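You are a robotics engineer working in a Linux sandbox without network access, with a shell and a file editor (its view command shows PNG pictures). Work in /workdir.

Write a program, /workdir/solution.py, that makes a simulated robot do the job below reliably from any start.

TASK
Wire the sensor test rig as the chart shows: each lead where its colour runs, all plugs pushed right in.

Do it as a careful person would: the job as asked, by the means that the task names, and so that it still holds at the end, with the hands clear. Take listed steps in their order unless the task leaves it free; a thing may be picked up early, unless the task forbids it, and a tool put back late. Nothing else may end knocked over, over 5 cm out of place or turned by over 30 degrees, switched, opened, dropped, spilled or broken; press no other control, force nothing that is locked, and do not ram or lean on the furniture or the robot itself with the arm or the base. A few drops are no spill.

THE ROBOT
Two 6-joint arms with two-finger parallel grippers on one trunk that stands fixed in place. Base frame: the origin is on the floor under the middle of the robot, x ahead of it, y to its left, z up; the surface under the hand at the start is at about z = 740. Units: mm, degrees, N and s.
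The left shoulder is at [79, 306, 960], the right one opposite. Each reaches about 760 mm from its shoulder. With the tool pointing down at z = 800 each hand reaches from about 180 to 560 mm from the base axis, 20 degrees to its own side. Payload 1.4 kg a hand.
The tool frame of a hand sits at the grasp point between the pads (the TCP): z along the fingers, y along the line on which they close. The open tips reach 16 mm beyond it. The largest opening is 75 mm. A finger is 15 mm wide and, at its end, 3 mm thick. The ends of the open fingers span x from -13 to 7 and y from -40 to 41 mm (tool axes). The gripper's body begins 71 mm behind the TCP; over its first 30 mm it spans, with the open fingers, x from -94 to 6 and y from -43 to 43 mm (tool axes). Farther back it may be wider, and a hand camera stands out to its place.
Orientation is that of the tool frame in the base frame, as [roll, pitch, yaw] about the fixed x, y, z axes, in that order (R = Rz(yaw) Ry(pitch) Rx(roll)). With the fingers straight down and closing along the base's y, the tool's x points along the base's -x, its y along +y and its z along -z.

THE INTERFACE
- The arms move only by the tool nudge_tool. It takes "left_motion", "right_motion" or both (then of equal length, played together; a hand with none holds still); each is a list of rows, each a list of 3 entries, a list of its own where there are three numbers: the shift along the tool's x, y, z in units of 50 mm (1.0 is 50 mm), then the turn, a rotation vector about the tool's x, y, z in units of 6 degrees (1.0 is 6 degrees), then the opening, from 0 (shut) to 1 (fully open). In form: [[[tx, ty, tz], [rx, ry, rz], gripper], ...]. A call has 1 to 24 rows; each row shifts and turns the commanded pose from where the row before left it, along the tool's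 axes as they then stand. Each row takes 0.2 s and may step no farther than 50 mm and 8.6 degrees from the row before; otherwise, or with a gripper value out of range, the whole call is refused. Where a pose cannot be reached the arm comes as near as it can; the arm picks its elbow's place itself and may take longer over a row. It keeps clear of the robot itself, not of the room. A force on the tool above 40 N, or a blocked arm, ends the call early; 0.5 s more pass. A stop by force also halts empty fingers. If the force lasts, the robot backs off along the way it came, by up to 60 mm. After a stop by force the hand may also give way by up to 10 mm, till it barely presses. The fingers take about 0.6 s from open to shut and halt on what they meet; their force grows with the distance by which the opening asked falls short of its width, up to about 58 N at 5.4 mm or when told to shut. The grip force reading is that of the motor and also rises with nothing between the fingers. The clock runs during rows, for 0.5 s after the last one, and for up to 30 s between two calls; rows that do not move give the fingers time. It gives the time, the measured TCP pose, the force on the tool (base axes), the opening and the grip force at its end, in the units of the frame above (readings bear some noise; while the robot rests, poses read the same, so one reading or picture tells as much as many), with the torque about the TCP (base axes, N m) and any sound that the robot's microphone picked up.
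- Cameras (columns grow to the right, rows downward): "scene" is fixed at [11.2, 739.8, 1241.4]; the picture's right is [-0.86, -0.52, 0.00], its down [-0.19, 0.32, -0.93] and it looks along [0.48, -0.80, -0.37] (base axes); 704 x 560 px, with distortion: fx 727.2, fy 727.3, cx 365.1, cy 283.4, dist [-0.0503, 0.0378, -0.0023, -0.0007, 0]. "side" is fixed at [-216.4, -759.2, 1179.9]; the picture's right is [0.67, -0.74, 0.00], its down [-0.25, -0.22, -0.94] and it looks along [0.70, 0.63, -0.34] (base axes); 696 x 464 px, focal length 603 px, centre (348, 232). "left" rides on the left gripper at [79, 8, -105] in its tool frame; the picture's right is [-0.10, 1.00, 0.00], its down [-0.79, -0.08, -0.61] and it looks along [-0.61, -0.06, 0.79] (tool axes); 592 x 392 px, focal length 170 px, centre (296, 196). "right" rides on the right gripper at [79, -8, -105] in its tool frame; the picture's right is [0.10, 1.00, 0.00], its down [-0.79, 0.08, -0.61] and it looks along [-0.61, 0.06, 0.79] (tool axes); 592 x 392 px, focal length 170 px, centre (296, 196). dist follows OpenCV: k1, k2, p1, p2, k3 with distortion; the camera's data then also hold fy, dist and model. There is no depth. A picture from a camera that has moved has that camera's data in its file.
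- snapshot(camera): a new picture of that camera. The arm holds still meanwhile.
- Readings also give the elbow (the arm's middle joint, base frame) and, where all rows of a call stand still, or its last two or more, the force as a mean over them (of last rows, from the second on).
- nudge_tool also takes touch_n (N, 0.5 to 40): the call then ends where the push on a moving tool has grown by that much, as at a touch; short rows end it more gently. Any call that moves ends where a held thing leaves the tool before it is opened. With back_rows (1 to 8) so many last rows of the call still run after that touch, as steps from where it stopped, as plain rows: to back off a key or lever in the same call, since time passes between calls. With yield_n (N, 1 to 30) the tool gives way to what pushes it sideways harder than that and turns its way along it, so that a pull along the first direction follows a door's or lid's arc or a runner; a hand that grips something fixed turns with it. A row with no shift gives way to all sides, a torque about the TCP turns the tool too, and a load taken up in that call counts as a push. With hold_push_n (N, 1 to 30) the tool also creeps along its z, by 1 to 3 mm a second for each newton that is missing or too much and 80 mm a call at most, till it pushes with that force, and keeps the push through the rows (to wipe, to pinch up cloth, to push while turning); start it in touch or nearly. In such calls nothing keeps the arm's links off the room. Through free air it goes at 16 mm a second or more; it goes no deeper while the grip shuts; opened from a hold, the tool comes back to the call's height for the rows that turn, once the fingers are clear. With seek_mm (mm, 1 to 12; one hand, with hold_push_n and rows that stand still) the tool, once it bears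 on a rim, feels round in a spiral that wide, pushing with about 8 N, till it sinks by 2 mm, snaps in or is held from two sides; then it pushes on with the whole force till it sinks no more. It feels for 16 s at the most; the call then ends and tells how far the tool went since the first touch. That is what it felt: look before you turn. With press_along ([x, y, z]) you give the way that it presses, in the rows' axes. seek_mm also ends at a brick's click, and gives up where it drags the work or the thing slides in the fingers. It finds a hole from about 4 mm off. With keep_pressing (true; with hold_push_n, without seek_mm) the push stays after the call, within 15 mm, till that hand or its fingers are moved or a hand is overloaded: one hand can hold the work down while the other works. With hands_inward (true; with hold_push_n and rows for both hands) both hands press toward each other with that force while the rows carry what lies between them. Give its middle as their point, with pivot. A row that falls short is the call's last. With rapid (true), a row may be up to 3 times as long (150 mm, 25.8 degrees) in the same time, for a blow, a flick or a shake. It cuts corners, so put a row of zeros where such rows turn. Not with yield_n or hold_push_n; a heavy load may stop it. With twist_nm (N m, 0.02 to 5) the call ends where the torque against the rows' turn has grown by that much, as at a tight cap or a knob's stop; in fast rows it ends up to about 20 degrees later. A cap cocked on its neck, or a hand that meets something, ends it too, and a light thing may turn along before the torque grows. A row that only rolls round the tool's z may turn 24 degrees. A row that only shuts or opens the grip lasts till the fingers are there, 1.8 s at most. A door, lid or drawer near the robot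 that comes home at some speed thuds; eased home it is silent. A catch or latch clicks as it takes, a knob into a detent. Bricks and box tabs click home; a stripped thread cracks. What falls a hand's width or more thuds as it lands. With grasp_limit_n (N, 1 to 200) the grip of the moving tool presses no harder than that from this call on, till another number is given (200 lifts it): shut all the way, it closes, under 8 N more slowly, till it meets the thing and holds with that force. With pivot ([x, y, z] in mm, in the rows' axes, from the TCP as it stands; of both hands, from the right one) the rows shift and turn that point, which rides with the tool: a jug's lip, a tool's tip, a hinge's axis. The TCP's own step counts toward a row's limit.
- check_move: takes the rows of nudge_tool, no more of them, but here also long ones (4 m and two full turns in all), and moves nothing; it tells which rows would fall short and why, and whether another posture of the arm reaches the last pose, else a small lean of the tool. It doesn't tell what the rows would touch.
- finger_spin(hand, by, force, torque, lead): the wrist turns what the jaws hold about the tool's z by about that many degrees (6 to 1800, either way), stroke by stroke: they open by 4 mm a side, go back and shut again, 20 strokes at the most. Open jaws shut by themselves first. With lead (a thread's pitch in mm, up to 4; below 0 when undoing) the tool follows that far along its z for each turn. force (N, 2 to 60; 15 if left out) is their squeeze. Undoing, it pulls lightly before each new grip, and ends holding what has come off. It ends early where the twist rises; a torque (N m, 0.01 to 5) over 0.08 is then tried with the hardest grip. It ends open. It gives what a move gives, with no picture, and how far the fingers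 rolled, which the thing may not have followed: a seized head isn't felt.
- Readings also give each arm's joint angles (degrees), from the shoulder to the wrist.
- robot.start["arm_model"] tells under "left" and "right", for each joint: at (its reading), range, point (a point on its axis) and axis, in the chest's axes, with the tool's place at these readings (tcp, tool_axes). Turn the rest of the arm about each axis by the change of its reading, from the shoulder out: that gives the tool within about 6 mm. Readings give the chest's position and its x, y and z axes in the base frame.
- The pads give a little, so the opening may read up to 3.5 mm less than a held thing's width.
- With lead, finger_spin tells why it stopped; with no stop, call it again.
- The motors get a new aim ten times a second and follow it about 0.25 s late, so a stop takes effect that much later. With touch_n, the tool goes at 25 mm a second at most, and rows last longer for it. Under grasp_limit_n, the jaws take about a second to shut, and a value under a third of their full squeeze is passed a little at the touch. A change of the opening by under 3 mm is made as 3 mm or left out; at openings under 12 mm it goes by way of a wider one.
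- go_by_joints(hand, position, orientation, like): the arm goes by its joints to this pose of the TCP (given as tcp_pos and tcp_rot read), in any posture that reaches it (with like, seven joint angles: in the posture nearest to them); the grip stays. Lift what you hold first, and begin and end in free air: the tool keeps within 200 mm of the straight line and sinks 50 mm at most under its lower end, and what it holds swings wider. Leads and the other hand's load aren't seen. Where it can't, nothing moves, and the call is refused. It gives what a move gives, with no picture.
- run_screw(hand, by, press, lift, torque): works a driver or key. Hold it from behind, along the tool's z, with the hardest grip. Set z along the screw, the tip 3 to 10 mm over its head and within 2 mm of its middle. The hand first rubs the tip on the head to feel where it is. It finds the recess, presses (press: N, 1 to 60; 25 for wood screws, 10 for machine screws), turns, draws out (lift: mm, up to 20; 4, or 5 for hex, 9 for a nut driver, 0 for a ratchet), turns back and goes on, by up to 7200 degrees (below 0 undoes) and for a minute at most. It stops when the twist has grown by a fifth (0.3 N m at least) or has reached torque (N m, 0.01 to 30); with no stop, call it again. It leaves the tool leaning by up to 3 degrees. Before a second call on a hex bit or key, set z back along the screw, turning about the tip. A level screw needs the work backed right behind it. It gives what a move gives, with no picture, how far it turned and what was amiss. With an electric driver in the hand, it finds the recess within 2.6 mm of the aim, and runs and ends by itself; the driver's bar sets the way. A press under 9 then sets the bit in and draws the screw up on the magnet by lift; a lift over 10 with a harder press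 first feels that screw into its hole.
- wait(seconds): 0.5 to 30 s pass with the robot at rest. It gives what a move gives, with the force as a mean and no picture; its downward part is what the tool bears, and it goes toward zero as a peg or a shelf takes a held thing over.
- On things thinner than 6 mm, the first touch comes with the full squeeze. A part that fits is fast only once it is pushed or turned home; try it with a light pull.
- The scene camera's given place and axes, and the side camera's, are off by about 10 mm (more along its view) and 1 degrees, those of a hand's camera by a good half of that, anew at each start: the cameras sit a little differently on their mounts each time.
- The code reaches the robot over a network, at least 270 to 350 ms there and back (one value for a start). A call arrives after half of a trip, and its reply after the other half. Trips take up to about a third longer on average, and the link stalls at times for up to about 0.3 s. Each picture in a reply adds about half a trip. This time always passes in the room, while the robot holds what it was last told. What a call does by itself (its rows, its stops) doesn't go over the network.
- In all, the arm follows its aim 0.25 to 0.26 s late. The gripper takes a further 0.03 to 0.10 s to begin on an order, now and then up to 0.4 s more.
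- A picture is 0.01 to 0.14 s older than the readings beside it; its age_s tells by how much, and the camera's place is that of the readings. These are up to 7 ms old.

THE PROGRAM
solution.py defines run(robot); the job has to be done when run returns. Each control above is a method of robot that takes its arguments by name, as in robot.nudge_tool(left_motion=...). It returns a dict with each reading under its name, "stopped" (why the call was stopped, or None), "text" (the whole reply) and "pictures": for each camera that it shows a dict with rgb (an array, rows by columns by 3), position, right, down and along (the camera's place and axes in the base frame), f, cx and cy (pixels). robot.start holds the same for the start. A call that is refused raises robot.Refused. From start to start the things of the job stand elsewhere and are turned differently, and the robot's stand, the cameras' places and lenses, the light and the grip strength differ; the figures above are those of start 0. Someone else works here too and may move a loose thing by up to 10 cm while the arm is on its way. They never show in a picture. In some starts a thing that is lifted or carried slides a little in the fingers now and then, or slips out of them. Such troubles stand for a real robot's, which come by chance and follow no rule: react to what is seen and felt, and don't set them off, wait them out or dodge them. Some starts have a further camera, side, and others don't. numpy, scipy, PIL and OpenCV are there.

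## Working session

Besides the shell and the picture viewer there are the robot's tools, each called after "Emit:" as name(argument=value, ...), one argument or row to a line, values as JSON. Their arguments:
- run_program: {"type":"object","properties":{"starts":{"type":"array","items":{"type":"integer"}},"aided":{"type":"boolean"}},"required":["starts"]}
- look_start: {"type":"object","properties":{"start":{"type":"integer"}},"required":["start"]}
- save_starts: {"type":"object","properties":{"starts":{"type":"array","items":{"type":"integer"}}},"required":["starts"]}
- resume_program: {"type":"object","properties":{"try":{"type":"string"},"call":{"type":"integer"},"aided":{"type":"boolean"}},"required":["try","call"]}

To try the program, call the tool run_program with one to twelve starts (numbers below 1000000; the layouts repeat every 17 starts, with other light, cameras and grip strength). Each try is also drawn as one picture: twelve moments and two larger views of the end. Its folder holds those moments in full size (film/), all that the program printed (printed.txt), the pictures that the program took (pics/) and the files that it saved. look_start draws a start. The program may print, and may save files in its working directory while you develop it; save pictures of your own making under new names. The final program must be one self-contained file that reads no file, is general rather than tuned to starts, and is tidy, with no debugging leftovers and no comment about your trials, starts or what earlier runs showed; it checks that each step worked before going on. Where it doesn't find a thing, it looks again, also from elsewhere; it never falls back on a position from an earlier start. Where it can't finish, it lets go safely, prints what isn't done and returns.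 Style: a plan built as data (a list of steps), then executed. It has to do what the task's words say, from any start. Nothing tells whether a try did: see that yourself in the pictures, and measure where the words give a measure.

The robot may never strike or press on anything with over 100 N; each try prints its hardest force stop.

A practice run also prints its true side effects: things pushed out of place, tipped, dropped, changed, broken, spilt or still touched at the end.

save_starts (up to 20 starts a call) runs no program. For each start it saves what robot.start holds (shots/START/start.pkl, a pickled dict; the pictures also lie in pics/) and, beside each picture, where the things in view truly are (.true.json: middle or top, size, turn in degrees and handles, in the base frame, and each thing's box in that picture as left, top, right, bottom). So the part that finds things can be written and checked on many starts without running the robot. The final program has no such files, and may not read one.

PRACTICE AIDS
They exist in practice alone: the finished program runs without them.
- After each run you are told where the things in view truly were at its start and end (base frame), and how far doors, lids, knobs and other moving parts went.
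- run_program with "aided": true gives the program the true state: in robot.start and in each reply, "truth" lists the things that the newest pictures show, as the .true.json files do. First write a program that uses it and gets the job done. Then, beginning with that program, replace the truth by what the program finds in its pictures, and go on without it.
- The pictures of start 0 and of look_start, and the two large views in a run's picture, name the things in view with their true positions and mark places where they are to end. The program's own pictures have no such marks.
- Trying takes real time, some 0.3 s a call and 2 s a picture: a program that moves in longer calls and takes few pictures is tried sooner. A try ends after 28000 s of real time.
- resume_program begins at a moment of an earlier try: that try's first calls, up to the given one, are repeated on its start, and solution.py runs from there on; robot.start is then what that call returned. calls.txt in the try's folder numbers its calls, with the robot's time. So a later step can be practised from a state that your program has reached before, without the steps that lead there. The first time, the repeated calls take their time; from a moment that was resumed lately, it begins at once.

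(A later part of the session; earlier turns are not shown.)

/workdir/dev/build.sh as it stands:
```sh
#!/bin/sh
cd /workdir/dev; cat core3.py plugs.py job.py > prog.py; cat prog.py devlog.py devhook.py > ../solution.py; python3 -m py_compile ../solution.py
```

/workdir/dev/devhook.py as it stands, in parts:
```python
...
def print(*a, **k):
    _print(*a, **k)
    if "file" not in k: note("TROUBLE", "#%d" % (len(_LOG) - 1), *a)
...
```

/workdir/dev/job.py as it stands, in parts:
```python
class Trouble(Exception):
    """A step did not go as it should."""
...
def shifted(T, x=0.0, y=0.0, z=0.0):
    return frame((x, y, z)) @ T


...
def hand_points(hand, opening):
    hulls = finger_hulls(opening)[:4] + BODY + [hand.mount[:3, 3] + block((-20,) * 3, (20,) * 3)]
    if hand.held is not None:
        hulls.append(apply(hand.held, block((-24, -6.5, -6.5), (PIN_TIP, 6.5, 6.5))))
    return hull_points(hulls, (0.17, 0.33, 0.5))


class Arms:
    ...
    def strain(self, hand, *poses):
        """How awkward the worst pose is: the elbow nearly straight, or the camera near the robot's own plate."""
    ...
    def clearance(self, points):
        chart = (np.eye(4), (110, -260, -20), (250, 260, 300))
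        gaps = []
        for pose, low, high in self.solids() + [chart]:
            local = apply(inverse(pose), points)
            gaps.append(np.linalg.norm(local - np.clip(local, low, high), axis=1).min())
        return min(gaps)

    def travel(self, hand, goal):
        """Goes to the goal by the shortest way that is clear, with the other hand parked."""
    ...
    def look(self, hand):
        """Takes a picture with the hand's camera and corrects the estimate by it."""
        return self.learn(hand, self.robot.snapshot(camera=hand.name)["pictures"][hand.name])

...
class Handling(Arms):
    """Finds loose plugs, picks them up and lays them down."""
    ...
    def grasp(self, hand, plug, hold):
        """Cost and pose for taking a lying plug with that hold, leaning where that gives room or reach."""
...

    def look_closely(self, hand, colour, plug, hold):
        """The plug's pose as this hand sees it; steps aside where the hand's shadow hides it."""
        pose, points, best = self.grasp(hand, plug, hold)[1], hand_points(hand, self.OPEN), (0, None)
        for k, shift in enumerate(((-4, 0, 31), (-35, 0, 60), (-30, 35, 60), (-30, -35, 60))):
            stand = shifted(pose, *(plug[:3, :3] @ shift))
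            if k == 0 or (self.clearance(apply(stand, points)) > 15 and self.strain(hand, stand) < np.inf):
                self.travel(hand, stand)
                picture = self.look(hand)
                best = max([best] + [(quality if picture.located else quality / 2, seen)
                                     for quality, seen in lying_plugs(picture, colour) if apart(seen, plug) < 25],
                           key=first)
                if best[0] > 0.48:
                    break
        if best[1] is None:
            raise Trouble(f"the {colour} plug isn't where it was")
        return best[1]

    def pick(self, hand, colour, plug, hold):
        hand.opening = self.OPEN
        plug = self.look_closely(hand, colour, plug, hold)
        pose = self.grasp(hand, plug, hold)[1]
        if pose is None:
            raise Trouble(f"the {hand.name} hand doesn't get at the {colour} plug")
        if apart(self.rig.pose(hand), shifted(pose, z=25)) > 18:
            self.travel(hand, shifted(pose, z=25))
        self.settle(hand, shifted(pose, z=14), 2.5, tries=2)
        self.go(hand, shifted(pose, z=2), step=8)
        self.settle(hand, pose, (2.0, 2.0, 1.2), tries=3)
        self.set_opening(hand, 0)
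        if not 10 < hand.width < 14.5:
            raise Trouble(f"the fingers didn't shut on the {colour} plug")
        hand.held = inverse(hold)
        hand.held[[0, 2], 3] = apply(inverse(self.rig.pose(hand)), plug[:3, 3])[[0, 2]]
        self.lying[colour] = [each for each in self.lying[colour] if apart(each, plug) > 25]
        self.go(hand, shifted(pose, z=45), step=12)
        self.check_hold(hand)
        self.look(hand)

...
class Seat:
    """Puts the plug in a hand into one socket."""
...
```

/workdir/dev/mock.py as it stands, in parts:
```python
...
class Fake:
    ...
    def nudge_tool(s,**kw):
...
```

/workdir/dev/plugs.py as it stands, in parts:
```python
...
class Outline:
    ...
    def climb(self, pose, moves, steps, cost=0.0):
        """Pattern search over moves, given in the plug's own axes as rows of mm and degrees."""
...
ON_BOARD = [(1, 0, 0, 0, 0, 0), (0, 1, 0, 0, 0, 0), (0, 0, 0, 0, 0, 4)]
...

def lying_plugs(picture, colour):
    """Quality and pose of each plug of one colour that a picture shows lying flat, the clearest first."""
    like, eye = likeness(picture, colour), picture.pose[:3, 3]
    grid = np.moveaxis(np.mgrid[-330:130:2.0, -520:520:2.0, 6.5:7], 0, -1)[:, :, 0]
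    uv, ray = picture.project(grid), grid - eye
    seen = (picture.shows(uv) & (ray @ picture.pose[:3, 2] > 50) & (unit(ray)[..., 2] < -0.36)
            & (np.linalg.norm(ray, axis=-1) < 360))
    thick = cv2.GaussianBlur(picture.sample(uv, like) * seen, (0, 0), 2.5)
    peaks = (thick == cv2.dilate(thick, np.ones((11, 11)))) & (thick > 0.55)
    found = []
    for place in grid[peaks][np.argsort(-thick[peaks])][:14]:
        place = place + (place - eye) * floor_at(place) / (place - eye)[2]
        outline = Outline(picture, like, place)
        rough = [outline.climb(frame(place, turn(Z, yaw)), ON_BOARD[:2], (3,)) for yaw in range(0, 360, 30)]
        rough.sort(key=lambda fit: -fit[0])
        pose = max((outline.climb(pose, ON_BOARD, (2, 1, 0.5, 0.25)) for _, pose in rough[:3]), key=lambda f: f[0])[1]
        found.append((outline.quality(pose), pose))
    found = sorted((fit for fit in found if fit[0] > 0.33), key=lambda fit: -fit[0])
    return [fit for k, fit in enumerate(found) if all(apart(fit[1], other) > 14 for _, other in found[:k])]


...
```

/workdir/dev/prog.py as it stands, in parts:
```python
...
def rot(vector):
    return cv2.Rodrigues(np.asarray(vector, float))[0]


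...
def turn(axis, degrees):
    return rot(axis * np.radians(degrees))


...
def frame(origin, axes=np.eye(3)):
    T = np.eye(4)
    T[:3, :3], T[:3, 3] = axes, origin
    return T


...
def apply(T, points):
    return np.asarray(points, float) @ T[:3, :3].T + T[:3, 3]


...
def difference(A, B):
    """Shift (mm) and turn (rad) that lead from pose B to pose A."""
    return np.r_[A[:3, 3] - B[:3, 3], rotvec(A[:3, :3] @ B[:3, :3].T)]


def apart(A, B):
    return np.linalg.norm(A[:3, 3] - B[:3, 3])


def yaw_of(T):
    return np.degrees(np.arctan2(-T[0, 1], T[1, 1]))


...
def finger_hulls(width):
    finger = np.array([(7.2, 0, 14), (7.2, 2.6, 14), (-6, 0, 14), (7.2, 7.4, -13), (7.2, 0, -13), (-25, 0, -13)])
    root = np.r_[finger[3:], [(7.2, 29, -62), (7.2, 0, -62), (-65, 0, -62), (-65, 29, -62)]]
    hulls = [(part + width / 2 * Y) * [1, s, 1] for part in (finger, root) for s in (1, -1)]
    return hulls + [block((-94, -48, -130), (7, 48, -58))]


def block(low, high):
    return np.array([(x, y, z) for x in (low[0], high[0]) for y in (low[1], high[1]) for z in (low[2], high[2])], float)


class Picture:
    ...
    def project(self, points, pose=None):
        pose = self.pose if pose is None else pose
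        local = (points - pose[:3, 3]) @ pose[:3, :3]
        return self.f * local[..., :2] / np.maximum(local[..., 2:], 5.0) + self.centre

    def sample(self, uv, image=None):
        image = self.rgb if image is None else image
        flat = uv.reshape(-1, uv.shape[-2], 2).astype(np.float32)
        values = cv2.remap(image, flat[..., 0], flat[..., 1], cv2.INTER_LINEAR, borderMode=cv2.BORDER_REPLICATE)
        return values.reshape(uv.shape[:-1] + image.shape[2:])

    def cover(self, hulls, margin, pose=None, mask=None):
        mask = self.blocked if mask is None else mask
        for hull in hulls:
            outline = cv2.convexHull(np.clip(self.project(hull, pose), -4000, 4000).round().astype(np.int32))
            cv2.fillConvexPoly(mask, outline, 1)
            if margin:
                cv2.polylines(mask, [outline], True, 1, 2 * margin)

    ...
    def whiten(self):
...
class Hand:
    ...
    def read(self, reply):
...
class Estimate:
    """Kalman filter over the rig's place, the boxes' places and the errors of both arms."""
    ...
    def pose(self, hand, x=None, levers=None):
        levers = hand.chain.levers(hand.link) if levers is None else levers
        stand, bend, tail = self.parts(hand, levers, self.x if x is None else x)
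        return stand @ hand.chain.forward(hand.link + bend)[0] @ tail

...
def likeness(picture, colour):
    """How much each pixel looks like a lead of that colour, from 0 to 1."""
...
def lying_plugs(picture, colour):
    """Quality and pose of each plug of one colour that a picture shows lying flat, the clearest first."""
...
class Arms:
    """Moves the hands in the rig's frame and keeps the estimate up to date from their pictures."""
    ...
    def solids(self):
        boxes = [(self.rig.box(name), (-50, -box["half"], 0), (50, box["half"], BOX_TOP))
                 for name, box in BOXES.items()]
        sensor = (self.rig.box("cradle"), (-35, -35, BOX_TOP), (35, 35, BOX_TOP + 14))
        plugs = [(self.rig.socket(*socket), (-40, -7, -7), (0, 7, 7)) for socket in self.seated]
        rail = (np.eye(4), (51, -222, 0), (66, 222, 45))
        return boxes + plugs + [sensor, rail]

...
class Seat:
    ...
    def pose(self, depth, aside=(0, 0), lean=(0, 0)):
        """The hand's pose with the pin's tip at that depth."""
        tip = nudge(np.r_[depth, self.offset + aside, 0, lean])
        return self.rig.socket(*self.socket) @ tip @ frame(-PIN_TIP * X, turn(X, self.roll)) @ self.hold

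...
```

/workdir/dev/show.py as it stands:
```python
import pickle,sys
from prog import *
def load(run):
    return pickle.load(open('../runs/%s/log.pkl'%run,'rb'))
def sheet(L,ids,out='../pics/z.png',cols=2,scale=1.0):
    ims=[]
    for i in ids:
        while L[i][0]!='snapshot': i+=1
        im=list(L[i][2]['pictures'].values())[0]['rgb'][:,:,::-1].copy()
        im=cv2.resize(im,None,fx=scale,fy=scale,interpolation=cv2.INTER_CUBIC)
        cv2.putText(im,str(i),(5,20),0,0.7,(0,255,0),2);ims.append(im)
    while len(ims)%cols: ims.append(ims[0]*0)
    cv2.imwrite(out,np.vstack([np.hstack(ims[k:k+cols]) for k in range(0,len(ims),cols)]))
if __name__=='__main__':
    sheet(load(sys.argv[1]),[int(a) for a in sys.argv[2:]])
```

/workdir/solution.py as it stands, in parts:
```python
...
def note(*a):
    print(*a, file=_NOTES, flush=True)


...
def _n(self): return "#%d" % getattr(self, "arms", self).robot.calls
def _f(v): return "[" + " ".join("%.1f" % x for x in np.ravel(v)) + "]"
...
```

View /workdir/pics/z.png

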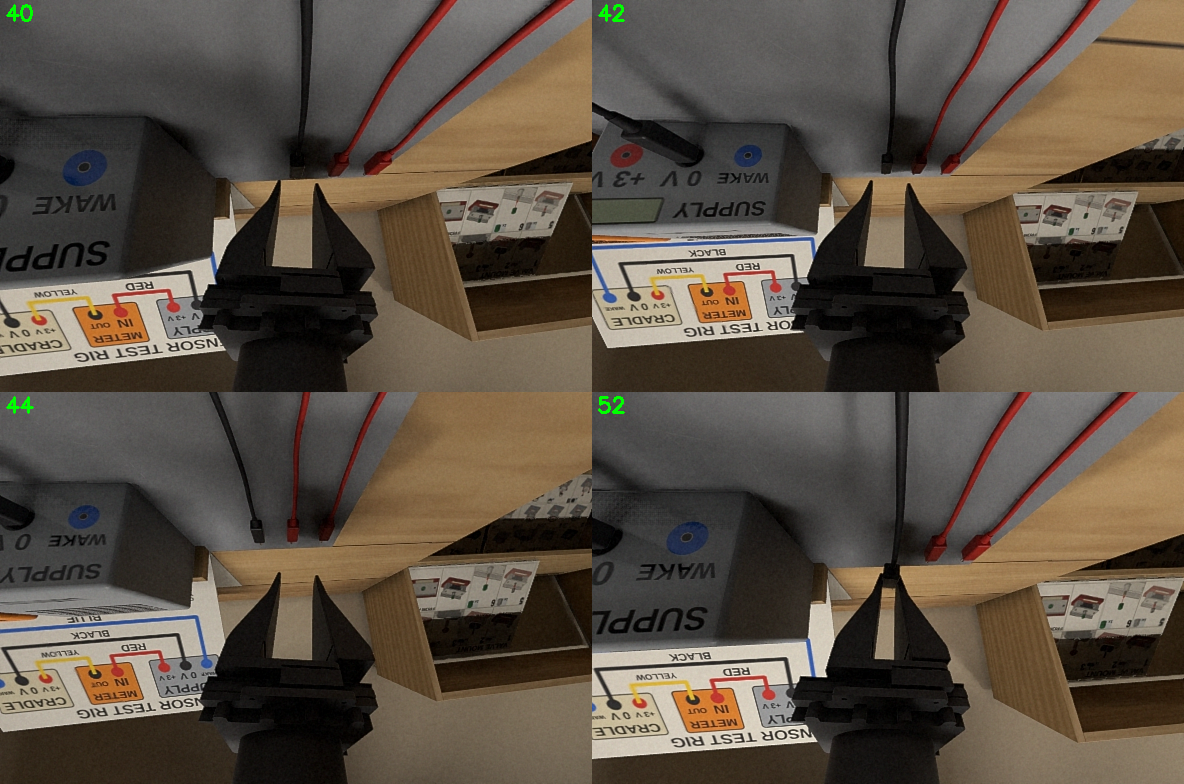

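```bash
cd /workdir/runs; for s in 41 47; do grep -B8 -A9 -m1 "NOSNAP" 014_start$s/notes.txt | cut -c1-140; echo; done; grep -A3 -B3 "NOSNAP" 014_start44/notes.txt | cut -c1-140; grep -B3 "RETAKEN" 014_start44/notes.txt | grep press | cut -c1-120; grep -B6 -A6 TROUBLE 014_start43/notes.txt | cut -c1-140
```

```text
#121 look right  0.87 113 [-0.2 -0.9 -1.0] [-0.1 -0.1 0.1] nose None
#122   go right 1 [-104.7 -185.8 40.6] err [-1.2 -0.8 -0.8] 0.4 F [0.2 -1.2 4.1] w 11.9 
#123   approach -6 [0.0 0.0] [-4.7 0.6 -0.1] [0.1 -0.1 -0.0] F [-2.3 -1.5 0.5] w 11.9
#124 look right  0.83 80 [0.0 -0.4 -0.4] [-0.0 0.1 -0.0] nose None
#125   approach -6 [0.0 0.0] [-6.7 0.2 -0.2] [0.0 -0.0 0.2] F [-3.2 -1.0 -0.4] w 11.9
#126   approach 1 [0.0 0.0] [-0.7 -0.0 -1.4] [-0.2 0.8 -0.1] F [-1.0 -1.9 0.3] w 11.9
#127 FEEL ('cradle', 'WAKE') [2.1 -0.6 -2.3] [-0.2 0.7 -0.2] F [-12.9 -0.9 -2.4] w 11.9 elbow 146 roll 0
#128   press 21 [0.1 -0.1 -3.1] [-0.2 1.2 -0.4] F [0.1 -1.1 -0.3] w 11.9 
#128 NOSNAP ('cradle', 'WAKE') clock 232.9
#130   approach 1 [0.0 1.0] [0.9 0.5 1.0] [-0.2 -0.3 -0.0] F [-2.9 -1.8 1.7] w 11.9
#131 FEEL ('cradle', 'WAKE') [10.0 -1.0 2.0] [-0.3 -0.8 0.0] F [-8.2 0.2 -1.8] w 11.9 elbow 146 roll 0
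#132   press 21 [13.7 -0.1 1.9] [-0.2 -0.2 -0.0] F [-3.6 0.6 0.0] w 11.9 snap
#132 HOME ('cradle', 'WAKE') clock 245.0
#134   go right 1 [-81.2 -184.2 88.6] err [0.6 0.6 0.5] 0.5 F [0.4 1.4 -2.2] w 24.0 
#135   go right 2 [-33.0 -375.9 86.0] err [-1.7 -1.4 1.0] 0.5 F [-5.7 5.2 -0.4] w 28.9 
#136 look right  0.86 33 [-0.4 1.4 -0.2] [0.1 0.1 -0.0] 
     plugs blue [('0.79', '[13.2 -374.8]', 0)]
#136 FIND blue [('[13.2 -374.8]', 0)] true []

#50 look right  0.91 154 [0.3 -0.1 -0.1] [-0.2 0.1 -0.0] nose -1.14
#51   go right 1 [-107.0 -143.9 45.1] err [-0.7 0.6 -1.3] 0.6 F [-0.1 1.2 1.5] w 11.8 
#52   approach -6 [0.0 0.0] [-5.8 -1.2 -0.6] [-0.4 0.1 0.1] F [-2.7 1.3 0.2] w 11.8
#53 look right  0.89 134 [0.1 0.3 0.0] [-0.0 0.1 -0.0] nose None
#54   approach -6 [0.0 0.0] [-5.8 -0.5 0.1] [0.1 -0.1 -0.1] F [-5.9 1.6 0.4] w 11.8
#55   approach 1 [0.0 0.0] [-1.8 0.5 -1.4] [-0.1 0.2 -0.1] F [-3.5 0.5 -0.2] w 11.8
#56 FEEL ('cradle', '0V') [1.9 -0.0 -0.8] [0.2 0.7 0.2] F [-12.9 -0.2 0.4] w 11.8 elbow 146 roll 0
#57   press 20.5 [-0.4 -0.2 -1.7] [0.1 1.3 0.3] F [-2.7 -0.4 -0.1] w 11.8 
#57 NOSNAP ('cradle', '0V') clock 104.8
#59   approach 1 [0.0 0.5] [-0.4 0.3 1.5] [-0.1 -0.0 -0.0] F [-3.4 0.4 0.6] w 11.8
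#60 FEEL ('cradle', '0V') [9.8 0.0 3.9] [0.4 -0.9 0.2] F [-9.8 0.0 -0.2] w 11.8 elbow 146 roll 0
#61   press 20 [13.4 0.4 3.1] [0.3 -0.3 0.4] F [-1.4 -0.5 0.3] w 11.8 snap
#61 HOME ('cradle', '0V') clock 116.5
#63   go right 1 [-85.9 -144.8 91.0] err [-0.5 0.3 -3.1] 0.1 F [-1.5 -1.8 -2.9] w 23.7 
#64   go right 3 [-26.4 -253.1 83.8] err [2.1 0.2 -1.2] 0.3 F [-6.6 -0.2 -0.5] w 28.8 
#65 look right  0.88 94 [-1.2 -0.5 0.8] [0.1 0.1 -0.2] 
     plugs yellow [('0.78', '[13.8 -254.8]', 0), ('0.78', '[13.2 -294.0]', 0)]
#65 FIND yellow [('[13.8 -254.8]', 0), ('[13.2 -294.0]', 0)] true []

#60   approach 1 [0.0 0.0] [1.3 -0.1 -0.6] [-0.1 0.2 -0.1] F [-5.6 0.1 3.0] w 11.7
#61 FEEL ('cradle', '0V') [10.7 -0.3 1.4] [-0.3 -0.7 -0.3] F [-10.9 -1.2 -2.4] w 11.7 elbow 152 roll 0
#62   press 21 [15.2 0.2 -0.9] [-0.2 -0.3 -0.2] F [-2.0 1.0 0.6] w 11.7 
#62 NOSNAP ('cradle', '0V') clock 123.2
#64   go right 1 [-76.6 -144.8 88.9] err [-0.9 -0.2 1.6] 0.2 F [4.3 0.6 -3.1] w 23.6 
#65   go right 1 [-81.8 -145.2 72.3] err [1.2 0.0 0.5] 0.3 F [0.6 0.5 3.5] w 23.6 
#66 look right  0.86 150 [0.2 -0.2 0.0] [-0.0 0.0 -0.0] 
--
#89   approach 1 [0.0 0.0] [0.7 -0.2 -0.6] [-0.2 -0.0 -0.2] F [-4.5 0.4 0.8] w 11.9
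#90 FEEL ('cradle', '+3V') [9.5 -0.9 1.0] [0.0 -0.5 0.1] F [-11.2 -1.3 -5.2] w 11.9 elbow 146 roll 0
#91   press 20.5 [9.4 0.3 -1.3] [0.2 0.8 0.1] F [-3.8 -1.0 1.1] w 11.9 
#91 NOSNAP ('cradle', '+3V') clock 176.8
#93   go right 1 [-80.1 -104.7 88.6] err [2.9 0.4 1.6] 0.9 F [0.5 -1.2 -2.7] w 24.0 
#94   go right 1 [-79.8 -105.3 73.6] err [2.0 -0.1 1.8] 0.3 F [2.2 0.1 1.3] w 24.0 
#95 look right  0.86 138 [-0.5 0.7 0.7] [0.1 -0.0 0.1] 
#70   press 21 [12.8 -0.6 -0.1] [0.1 -0.7 -0.4] F [-1.3 -0.3 3.4] w 11.7 snap
#102   press 21 [12.0 0.5 1.0] [-0.1 -0.1 -0.1] F [0.9 1.0 -0.9] w 11.9 snap
#35 FIND black [('[12.5 295.2]', 0)] true []
#35 CHOOSE right tilt 21 True cpu 0.5
#36   go left 1 [-50.2 293.5 160.5] err [1.4 1.1 0.5] 0.4 F [-0.5 1.7 -3.5] w 28.9 
#38   go right 3 [-7.5 289.8 51.9] err [1.0 -2.8 2.2] 0.3 F [-7.9 -11.7 0.1] w 29.2 
#39 look right  0.71 30 [-1.3 2.7 3.3] [0.6 -0.7 0.2] 
     plugs black [('0.70', '[3.0 294.5]', -174), ('0.52', '[19.5 216.8]', -175)]
TROUBLE #39 trying again: the right hand doesn't get at the black plug
#41   go right 1 [-8.3 294.1 73.9] err [0.6 1.6 -1.1] 0.3 F [-4.1 -5.7 -0.7] w 29.2 
#42   go right 1 [-28.8 294.8 162.6] err [-0.5 0.7 2.6] 0.5 F [-2.1 -4.5 1.3] w 29.2 
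#44   go left 1 [-41.2 305.2 76.6] err [-8.7 9.9 -8.4] 2.4 F [-1.2 2.1 1.4] w 28.9 
#45 look left  0.85 80 [-0.4 0.0 -0.9] [0.1 0.0 -0.1] 
     plugs black [('0.63', '[12.5 295.5]', 0)]
#45 FIND black [('[12.5 295.5]', 0)] true []
```

Emit:
save_starts(
  starts=[100003,250017,333333,412345,567890,654321,777777,808080,912345,999999,1234,54321],
)

```text
shots/100003: start.pkl, pics/000_scene.true.json, pics/000_right.true.json, pics/000_left.true.json, pics/000_side.true.json
shots/250017: start.pkl, pics/000_scene.true.json, pics/000_right.true.json, pics/000_left.true.json, pics/000_side.true.json
shots/333333: start.pkl, pics/000_scene.true.json, pics/000_right.true.json, pics/000_left.true.json, pics/000_side.true.json
shots/412345: start.pkl, pics/000_scene.true.json, pics/000_right.true.json, pics/000_left.true.json, pics/000_side.true.json
shots/567890: start.pkl, pics/000_scene.true.json, pics/000_right.true.json, pics/000_left.true.json, pics/000_side.true.json
shots/654321: start.pkl, pics/000_scene.true.json, pics/000_right.true.json, pics/000_left.true.json, pics/000_side.true.json
shots/777777: start.pkl, pics/000_scene.true.json, pics/000_right.true.json, pics/000_left.true.json, pics/000_side.true.json
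shots/808080: start.pkl, pics/000_scene.true.json, pics/000_right.true.json, pics/000_left.true.json, pics/000_side.true.json
shots/912345: start.pkl, pics/000_scene.true.json, pics/000_right.true.json, pics/000_left.true.json, pics/000_side.true.json
shots/999999: start.pkl, pics/000_scene.true.json, pics/000_right.true.json, pics/000_left.true.json, pics/000_side.true.json
shots/1234: start.pkl, pics/000_scene.true.json, pics/000_right.true.json, pics/000_left.true.json, pics/000_side.true.json
shots/54321: start.pkl, pics/000_scene.true.json, pics/000_right.true.json, pics/000_left.true.json, pics/000_side.true.json
```

```bash
cd /workdir/dev; cat > flip.py <<'E'
import pickle,sys
from prog import *
from show import load
def pic(L,i):
    n,k,r=L[i];data=r['pictures'][k['hand']]
    rig=Estimate();rig.x=k['x']
    p=Picture(data,k['pose']@k['mount']);p.cover(finger_hulls(k['width']),2,k['mount']);p.fingers=p.blocked.copy();p.whiten()
    A=Arms.__new__(Arms);A.rig=rig;A.seated=k['seated']
    p.cover([apply(T,block(a,b)) for T,a,b in A.solids()],1)
    return p
if __name__=='__main__':
    ims=[]
    for run,i in (('014_start43',39),('014_start41',40),('014_start44',40)):
        L=load(run);p=pic(L,i);f=lying_plugs(p,'black');print([(round(q,2),T[:2,3].round(1),round(yaw_of(T))) for q,T in f])
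        like=likeness(p,'black');u,v=p.project(np.array([12.5,295.5,6.5])).round().astype(int)
        a=np.clip(p.rgb[v-60:v+30,u-35:u+35,::-1]*1.6,0,255).astype(np.uint8);b=np.repeat((like[v-60:v+30,u-35:u+35,None]*255).astype(np.uint8),3,2)
        ims.append(cv2.resize(np.vstack([a,b]),None,fx=4.5,fy=4.5,interpolation=cv2.INTER_CUBIC))
    cv2.imwrite('../pics/z.png',np.hstack(ims))
E
python3 flip.py; python3 - <<'E'
import cv2,json,glob,numpy as np
ims=[]
for s in [100003,250017,333333,412345,567890,654321,777777,808080,912345,999999,1234,54321]:
    im=cv2.imread('/workdir/shots/%d/pics/000_scene.png'%s);ims.append(cv2.resize(im,(400,318)))
cv2.imwrite('/workdir/pics/y.png',np.vstack([np.hstack(ims[k:k+4]) for k in (0,4,8)]))
E
```

```text
[(np.float64(0.72), array([  2.8, 294.8]), -175), (np.float64(0.53), array([ 19.5, 216.8]), -175)]
[(np.float64(0.84), array([ 16. , 220.2]), 173), (np.float64(0.84), array([  0.3, 291.5]), 158)]
[(np.float64(0.37), array([ -8.8, 295.5]), 0)]
```

View /workdir/pics/z.png

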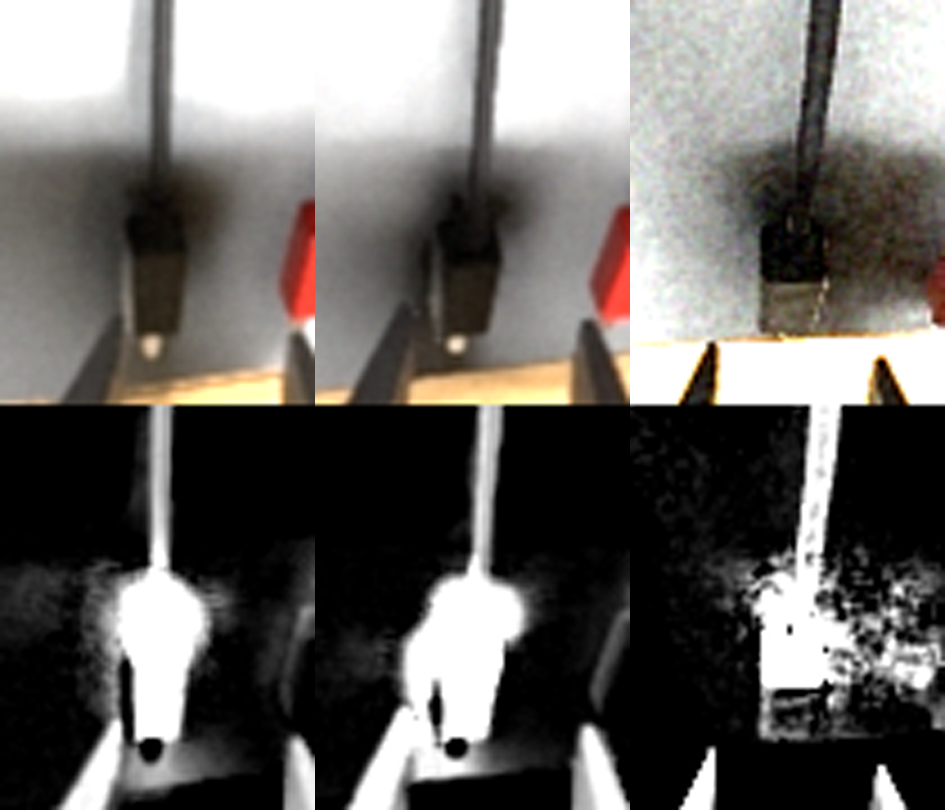

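View /workdir/pics/y.png

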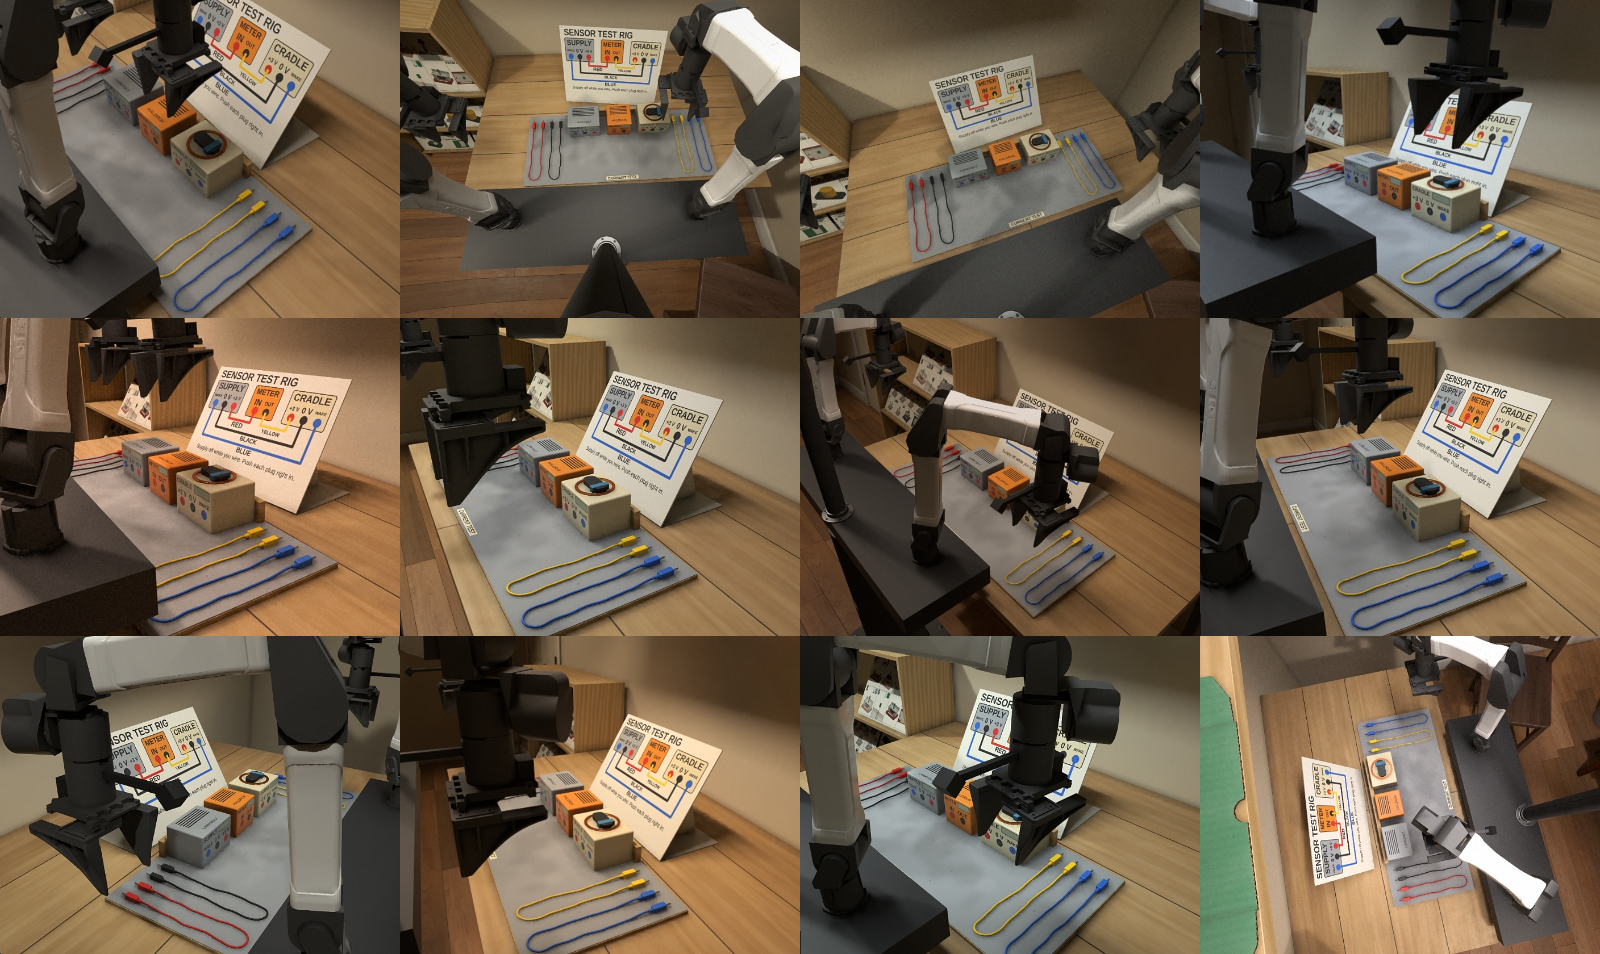

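```bash
cd /workdir/dev; cat > cordtest.py <<'E'
import pickle,sys,glob,os
from multiprocessing import Pool
from prog import *
from show import load
from flip import pic
NOM=dict(red=(335,375),black=(255,295),yellow=(-255,-295),blue=(-335,-375))
def cord(picture, like, pose):
    reach = np.arange(8, 37, 4)
    best = 0.0
    for angle in range(-30, 31, 4):
        R = pose @ frame((-22, 0, -2), turn(Z, angle))
        uv = picture.project(apply(R, [[(-t, y, 0) for t in reach] for y in (0, -7, 7)]))
        middle, *sides = picture.sample(uv, like)
        shows = picture.shows(uv[0])
        if shows.sum() < 4: return np.nan
        best = max(best, np.median((middle - np.minimum(*sides))[shows]))
    return best
def one(run):
    L=load(run);out=[]
    for i,(n,k,r) in enumerate(L):
        if n!='snapshot' or 'pose' not in k or k['held'] is not None or abs(k['pose'][1,3])<200: continue
        p=pic(L,i)
        for c in NOM:
            if NOM[c][0]*k['pose'][1,3]<0: continue
            like=likeness(p,c)
            for q,T in lying_plugs(p,c):
                d=min(np.hypot(T[0,3]-13,T[1,3]-y) for y in NOM[c])
                out.append((run,i,c,q,cord(p,like,T),d,yaw_of(T),T[0,3],T[1,3],np.linalg.norm(T[:3,3]-p.pose[:3,3])))
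    return out
if __name__=='__main__':
    runs=[os.path.basename(d) for a in sys.argv[1:] for d in glob.glob('../runs/%s_*'%a)]
    R=sum(Pool(2).map(one,runs),[]);pickle.dump(R,open('cord.pkl','wb'))
    for c in NOM:
        g=[r for r in R if r[2]==c and r[5]<7 and abs(r[6])<15];b=[r for r in R if r[2]==c and not(r[5]<7 and abs(r[6])<15)]
        print(c,len(g),'cord',np.nanpercentile([r[4] for r in g],[0,1,5,50]).round(2),'nan',sum(np.isnan(r[4]) for r in g),'bad',len(b),np.nanpercentile([r[4] for r in b] or [0],[50,75,90,100]).round(2),'nan',sum(np.isnan(r[4]) for r in b))
E
time OMP_NUM_THREADS=1 python3 cordtest.py 014
```

```text
red 198 cord [0.6  0.66 0.77 0.84] nan 0 bad 16 [0.86 0.88 0.91 0.92] nan 0
black 106 cord [0.58 0.59 0.65 0.83] nan 0 bad 9 [0.95 0.98 0.99 1.  ] nan 6
yellow 96 cord [0.63 0.65 0.67 0.75] nan 0 bad 0 [0. 0. 0. 0.] nan 0
blue 192 cord [0.78 0.79 0.82 0.88] nan 0 bad 0 [0. 0. 0. 0.] nan 0
real	0m33.518s
user	1m0.524s
sys	0m3.436s
```

```bash
cd /workdir/dev; python3 - <<'E'
import pickle,numpy as np
R=pickle.load(open('cord.pkl','rb'))
for r in R:
    if not(r[5]<7 and abs(r[6])<15): print(r[0][-2:],r[1],r[2],'q %.2f cord %.2f d %.0f yaw %.0f x %.0f y %.0f range %.0f'%r[3:])
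g=np.array([r[3:] for r in R if r[2]=='black' and r[5]<7 and abs(r[6])<15]);print(np.percentile(g[:,0],[0,5,25,50]).round(2),np.percentile(g[:,2],[50,90,100]).round(1))
E
```

```text
38 169 red q 0.71 cord 0.87 d 1 yaw 16 x 13 y 374 range 150
39 168 red q 0.75 cord 0.80 d 5 yaw 16 x 8 y 373 range 206
39 170 red q 0.77 cord 0.85 d 3 yaw 16 x 10 y 374 range 172
34 169 red q 0.75 cord 0.81 d 3 yaw 16 x 11 y 373 range 198
34 171 red q 0.76 cord 0.88 d 2 yaw 17 x 13 y 373 range 148
49 169 red q 0.73 cord 0.76 d 4 yaw 16 x 10 y 373 range 213
49 171 red q 0.73 cord 0.86 d 2 yaw 16 x 14 y 373 range 166
43 39 black q 0.72 cord nan d 10 yaw -175 x 3 y 295 range 170
43 39 black q 0.53 cord nan d 39 yaw -175 x 20 y 217 range 187
43 49 black q 0.46 cord nan d 37 yaw 5 x 22 y 219 range 184
47 39 black q 0.62 cord nan d 36 yaw -179 x 22 y 220 range 181
47 177 red q 0.79 cord 0.80 d 2 yaw 16 x 11 y 374 range 179
41 40 black q 0.84 cord nan d 35 yaw 173 x 16 y 220 range 172
41 40 black q 0.84 cord nan d 13 yaw 158 x 0 y 292 range 157
44 40 red q 0.78 cord 0.92 d 10 yaw -1 x 22 y 379 range 197
44 40 red q 0.59 cord 0.92 d 7 yaw -0 x 20 y 337 range 177
44 40 black q 0.37 cord 0.95 d 22 yaw -0 x -9 y 296 range 143
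44 42 red q 0.80 cord 0.84 d 21 yaw -0 x 31 y 386 range 249
44 42 red q 0.48 cord 0.90 d 16 yaw -0 x 28 y 342 range 231
44 42 black q 0.69 cord 1.00 d 14 yaw -2 x 26 y 300 range 221
44 44 black q 0.40 cord 0.45 d 74 yaw 178 x -3 y 367 range 203
44 195 red q 0.74 cord 0.77 d 3 yaw 16 x 11 y 373 range 217
44 197 red q 0.73 cord 0.86 d 2 yaw 16 x 13 y 373 range 164
42 172 red q 0.80 cord 0.88 d 2 yaw 16 x 11 y 373 range 169
37 170 red q 0.77 cord 0.87 d 2 yaw 16 x 14 y 374 range 167
[0.41 0.56 0.66 0.74] [1.2 2.5 6.1]
```

```bash
cd /workdir/dev; python3 - <<'E'
s=open('plugs.py').read()
s=s.replace('''def lying_plugs(picture, colour):
''','''def has_cord(picture, like, pose):
    """Whether a cord is seen to leave a plug's rear; a shadow, or a plug read the wrong way round, has none."""
    lines = [[(-reach, aside, 0) for reach in range(8, 37, 4)] for aside in (0, -7, 7)]
    for angle in range(-42, 43, 4):
        uv = picture.project(apply(pose @ frame((-22, 0, -2), turn(Z, angle)), lines))
        middle, *sides = picture.sample(uv, like)
        shows = picture.shows(uv[0])
        if shows.sum() >= 4 and np.median((middle - np.minimum(*sides))[shows]) > 0.47:
            return True
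    return False


def lying_plugs(picture, colour):
''')
s=s.replace('''        pose = max((outline.climb(pose, ON_BOARD, (2, 1, 0.5, 0.25)) for _, pose in rough[:3]), key=lambda f: f[0])[1]
        found.append((outline.quality(pose), pose))
''','''        pose = max((outline.climb(pose, ON_BOARD, (2, 1, 0.5, 0.25)) for _, pose in rough[:3]), key=first)[1]
        if has_cord(picture, like, pose):
            found.append((outline.quality(pose), pose))
''')
open('plugs.py','w').write(s)
s=open('job.py').read()
old=s[s.index('    def look_closely('):s.index('    def pick(self')]
new='''    def look_closely(self, hand, colour, plug, hold):
        """The plug's pose as this hand sees it; steps aside, out of its own shadow, till two sightings agree."""
        pose, points, sightings = self.grasp(hand, plug, hold)[1], hand_points(hand, self.OPEN), [(0, plug)]
        for k, shift in enumerate(((-4, 0, 31), (-35, 0, 60), (-30, 35, 60), (-30, -35, 60))):
            stand = shifted(pose, *(plug[:3, :3] @ shift))
            if k == 0 or (self.clearance(apply(stand, points)) > 15 and self.strain(hand, stand) < np.inf):
                self.travel(hand, stand)
                picture = self.look(hand)
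                for quality, seen in lying_plugs(picture, colour):
                    if apart(seen, plug) < 25:
                        if picture.located and quality > 0.48 and any(apart(seen, T) < 7 for _, T in sightings):
                            return seen
                        sightings.append((quality if picture.located else quality / 2, seen))
        if len(sightings) == 1:
            raise Trouble(f"the {colour} plug isn't where it was")
        return max(sightings, key=first)[1]

'''
s=s.replace(old,new)
open('job.py','w').write(s)
E
sh build.sh; OMP_NUM_THREADS=1 python3 cordtest.py 014 011;  python3 - <<'E'
import pickle,numpy as np
R=pickle.load(open('/workdir/dev/cord.pkl','rb'))
print({c:sum(r[2]==c and r[0][:3]=='014' for r in R) for c in ('red','black','yellow','blue')})
for r in R:
    if not(r[5]<7 and abs(r[6])<20): print(r[0],r[1],r[2],'q %.2f cord %.2f d %.0f yaw %.0f x %.0f y %.0f range %.0f'%r[3:])
E
```

```text
red 357 cord [0.56 0.63 0.72 0.84] nan 0 bad 32 [0.84 0.87 0.88 0.92] nan 0
black 194 cord [0.56 0.59 0.65 0.84] nan 0 bad 4 [0.99 0.99 1.   1.  ] nan 1
yellow 174 cord [0.59 0.63 0.65 0.76] nan 0 bad 4 [0.73 0.78 0.81 0.83] nan 1
blue 346 cord [0.74 0.77 0.81 0.88] nan 0 bad 1 [0.84 0.84 0.84 0.84] nan 0
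{'red': 214, 'black': 109, 'yellow': 96, 'blue': 192}
014_start41 40 black q 0.84 cord nan d 13 yaw 158 x 0 y 292 range 157
014_start44 40 red q 0.78 cord 0.92 d 10 yaw -1 x 22 y 379 range 197
014_start44 40 red q 0.59 cord 0.92 d 7 yaw -0 x 20 y 337 range 177
014_start44 40 black q 0.37 cord 0.95 d 22 yaw -0 x -9 y 296 range 143
014_start44 42 red q 0.80 cord 0.84 d 21 yaw -0 x 31 y 386 range 249
014_start44 42 red q 0.48 cord 0.90 d 16 yaw -0 x 28 y 342 range 231
014_start44 42 black q 0.69 cord 1.00 d 14 yaw -2 x 26 y 300 range 221
011_start30 199 yellow q 0.64 cord 0.73 d 8 yaw -22 x 9 y -288 range 230
011_start30 201 yellow q 0.65 cord 0.83 d 8 yaw -22 x 10 y -288 range 187
011_start30 376 yellow q 0.67 cord nan d 8 yaw -22 x 10 y -287 range 316
011_start30 376 yellow q 0.65 cord 0.71 d 273 yaw -20 x -117 y -15 range 311
011_start30 376 blue q 0.79 cord 0.84 d 139 yaw -47 x -102 y -257 range 223
011_start17 41 red q 0.41 cord 0.82 d 22 yaw -0 x -7 y 326 range 181
011_start17 41 black q 0.36 cord 0.99 d 22 yaw 2 x -9 y 292 range 175
011_start24 201 red q 0.77 cord 0.78 d 9 yaw 42 x 5 y 379 range 244
011_start24 203 red q 0.77 cord 0.84 d 27 yaw 44 x -8 y 392 range 168
011_start24 257 red q 0.80 cord 0.78 d 110 yaw 37 x -77 y 271 range 220
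011_start24 261 red q 0.76 cord 0.82 d 108 yaw 38 x -72 y 269 range 168
```

```bash
cd /workdir/dev; python3 - <<'E'
s=open('job.py').read()
s=s.replace('''                        if picture.located and quality > 0.48 and any(apart(seen, T) < 7 for _, T in sightings):
''','''                        agreed = any(apart(seen, T) < 7 and seen[:3, 0] @ T[:3, 0] > 0.9 for _, T in sightings)
                        if agreed and picture.located and quality > 0.48:
''')
open('job.py','w').write(s)
E
cat > devtest.py <<'E'


# ---- practice only: drop the plug at chosen moments
_T = dict(picks=0, mode=None, rng=None)
MODES = {1: "mid", 3: "lift", 5: "mid", 7: "above", 9: "mid", 11: "front"}
def _drop(arms, hand):
    _T["mode"] = None
    z = [[0, 0, 0], [0, 0, 0]]
    r = arms.robot.nudge_tool(**{hand.name + "_motion": [z + [0.35]] * 4 + [z + [0.0]] * 4})
    hand.read(r)
    note(_n(arms), "DROPPED at", _f(arms.rig.pose(hand)[:3, 3]))
    hand.aim, hand.heading, hand.jolted = hand.aim, hand.heading, False
    raise Trouble("test drop")
_pick = Handling.pick
def _pick2(self, hand, *a):
    if _T["rng"] is None: _T["rng"] = np.random.default_rng(int(abs(self.robot.start["left_tcp_pos"][0]) * 10))
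    _T["mode"] = None
    _pick(self, hand, *a)
    _T["picks"] += 1
    _T["mode"] = MODES.get(_T["picks"] - _T.setdefault("odd", int(_T["rng"].integers(2))))
    if _T["mode"] == "lift": _drop(self, hand)
Handling.pick = _pick2
_go1 = Arms.go
def _go2(self, hand, *goals, **k):
    if hand.held is not None and _T["mode"] == "mid":
        way = [self.rig.pose(hand)] + list(goals)
        cum = np.cumsum([0] + [apart(a, b) for a, b in zip(way, way[1:])]); s = _T["rng"].uniform(0.1, 0.95) * cum[-1]
        i = np.searchsorted(cum, s) - 1; t = (s - cum[i]) / (cum[i + 1] - cum[i]); m = difference(way[i + 1], way[i])
        _go1(self, hand, *way[1:i + 1], frame(way[i][:3, 3] + t * m[:3], rot(t * m[3:]) @ way[i][:3, :3]), **k)
        _drop(self, hand)
    _go1(self, hand, *goals, **k)
    if hand.held is not None and _T["mode"] == "above": _drop(self, hand)
Arms.go = _go2
_ap = Seat.approach
def _ap2(s, depth):
    _ap(s, depth)
    if _T["mode"] == "front": _drop(s.arms, s.hand)
Seat.approach = _ap2
E
sh build.sh; cat devtest.py >> ../solution.py; python3 -m py_compile ../solution.py; cp prog.py prog_015.py
```

```text
(no output)
```

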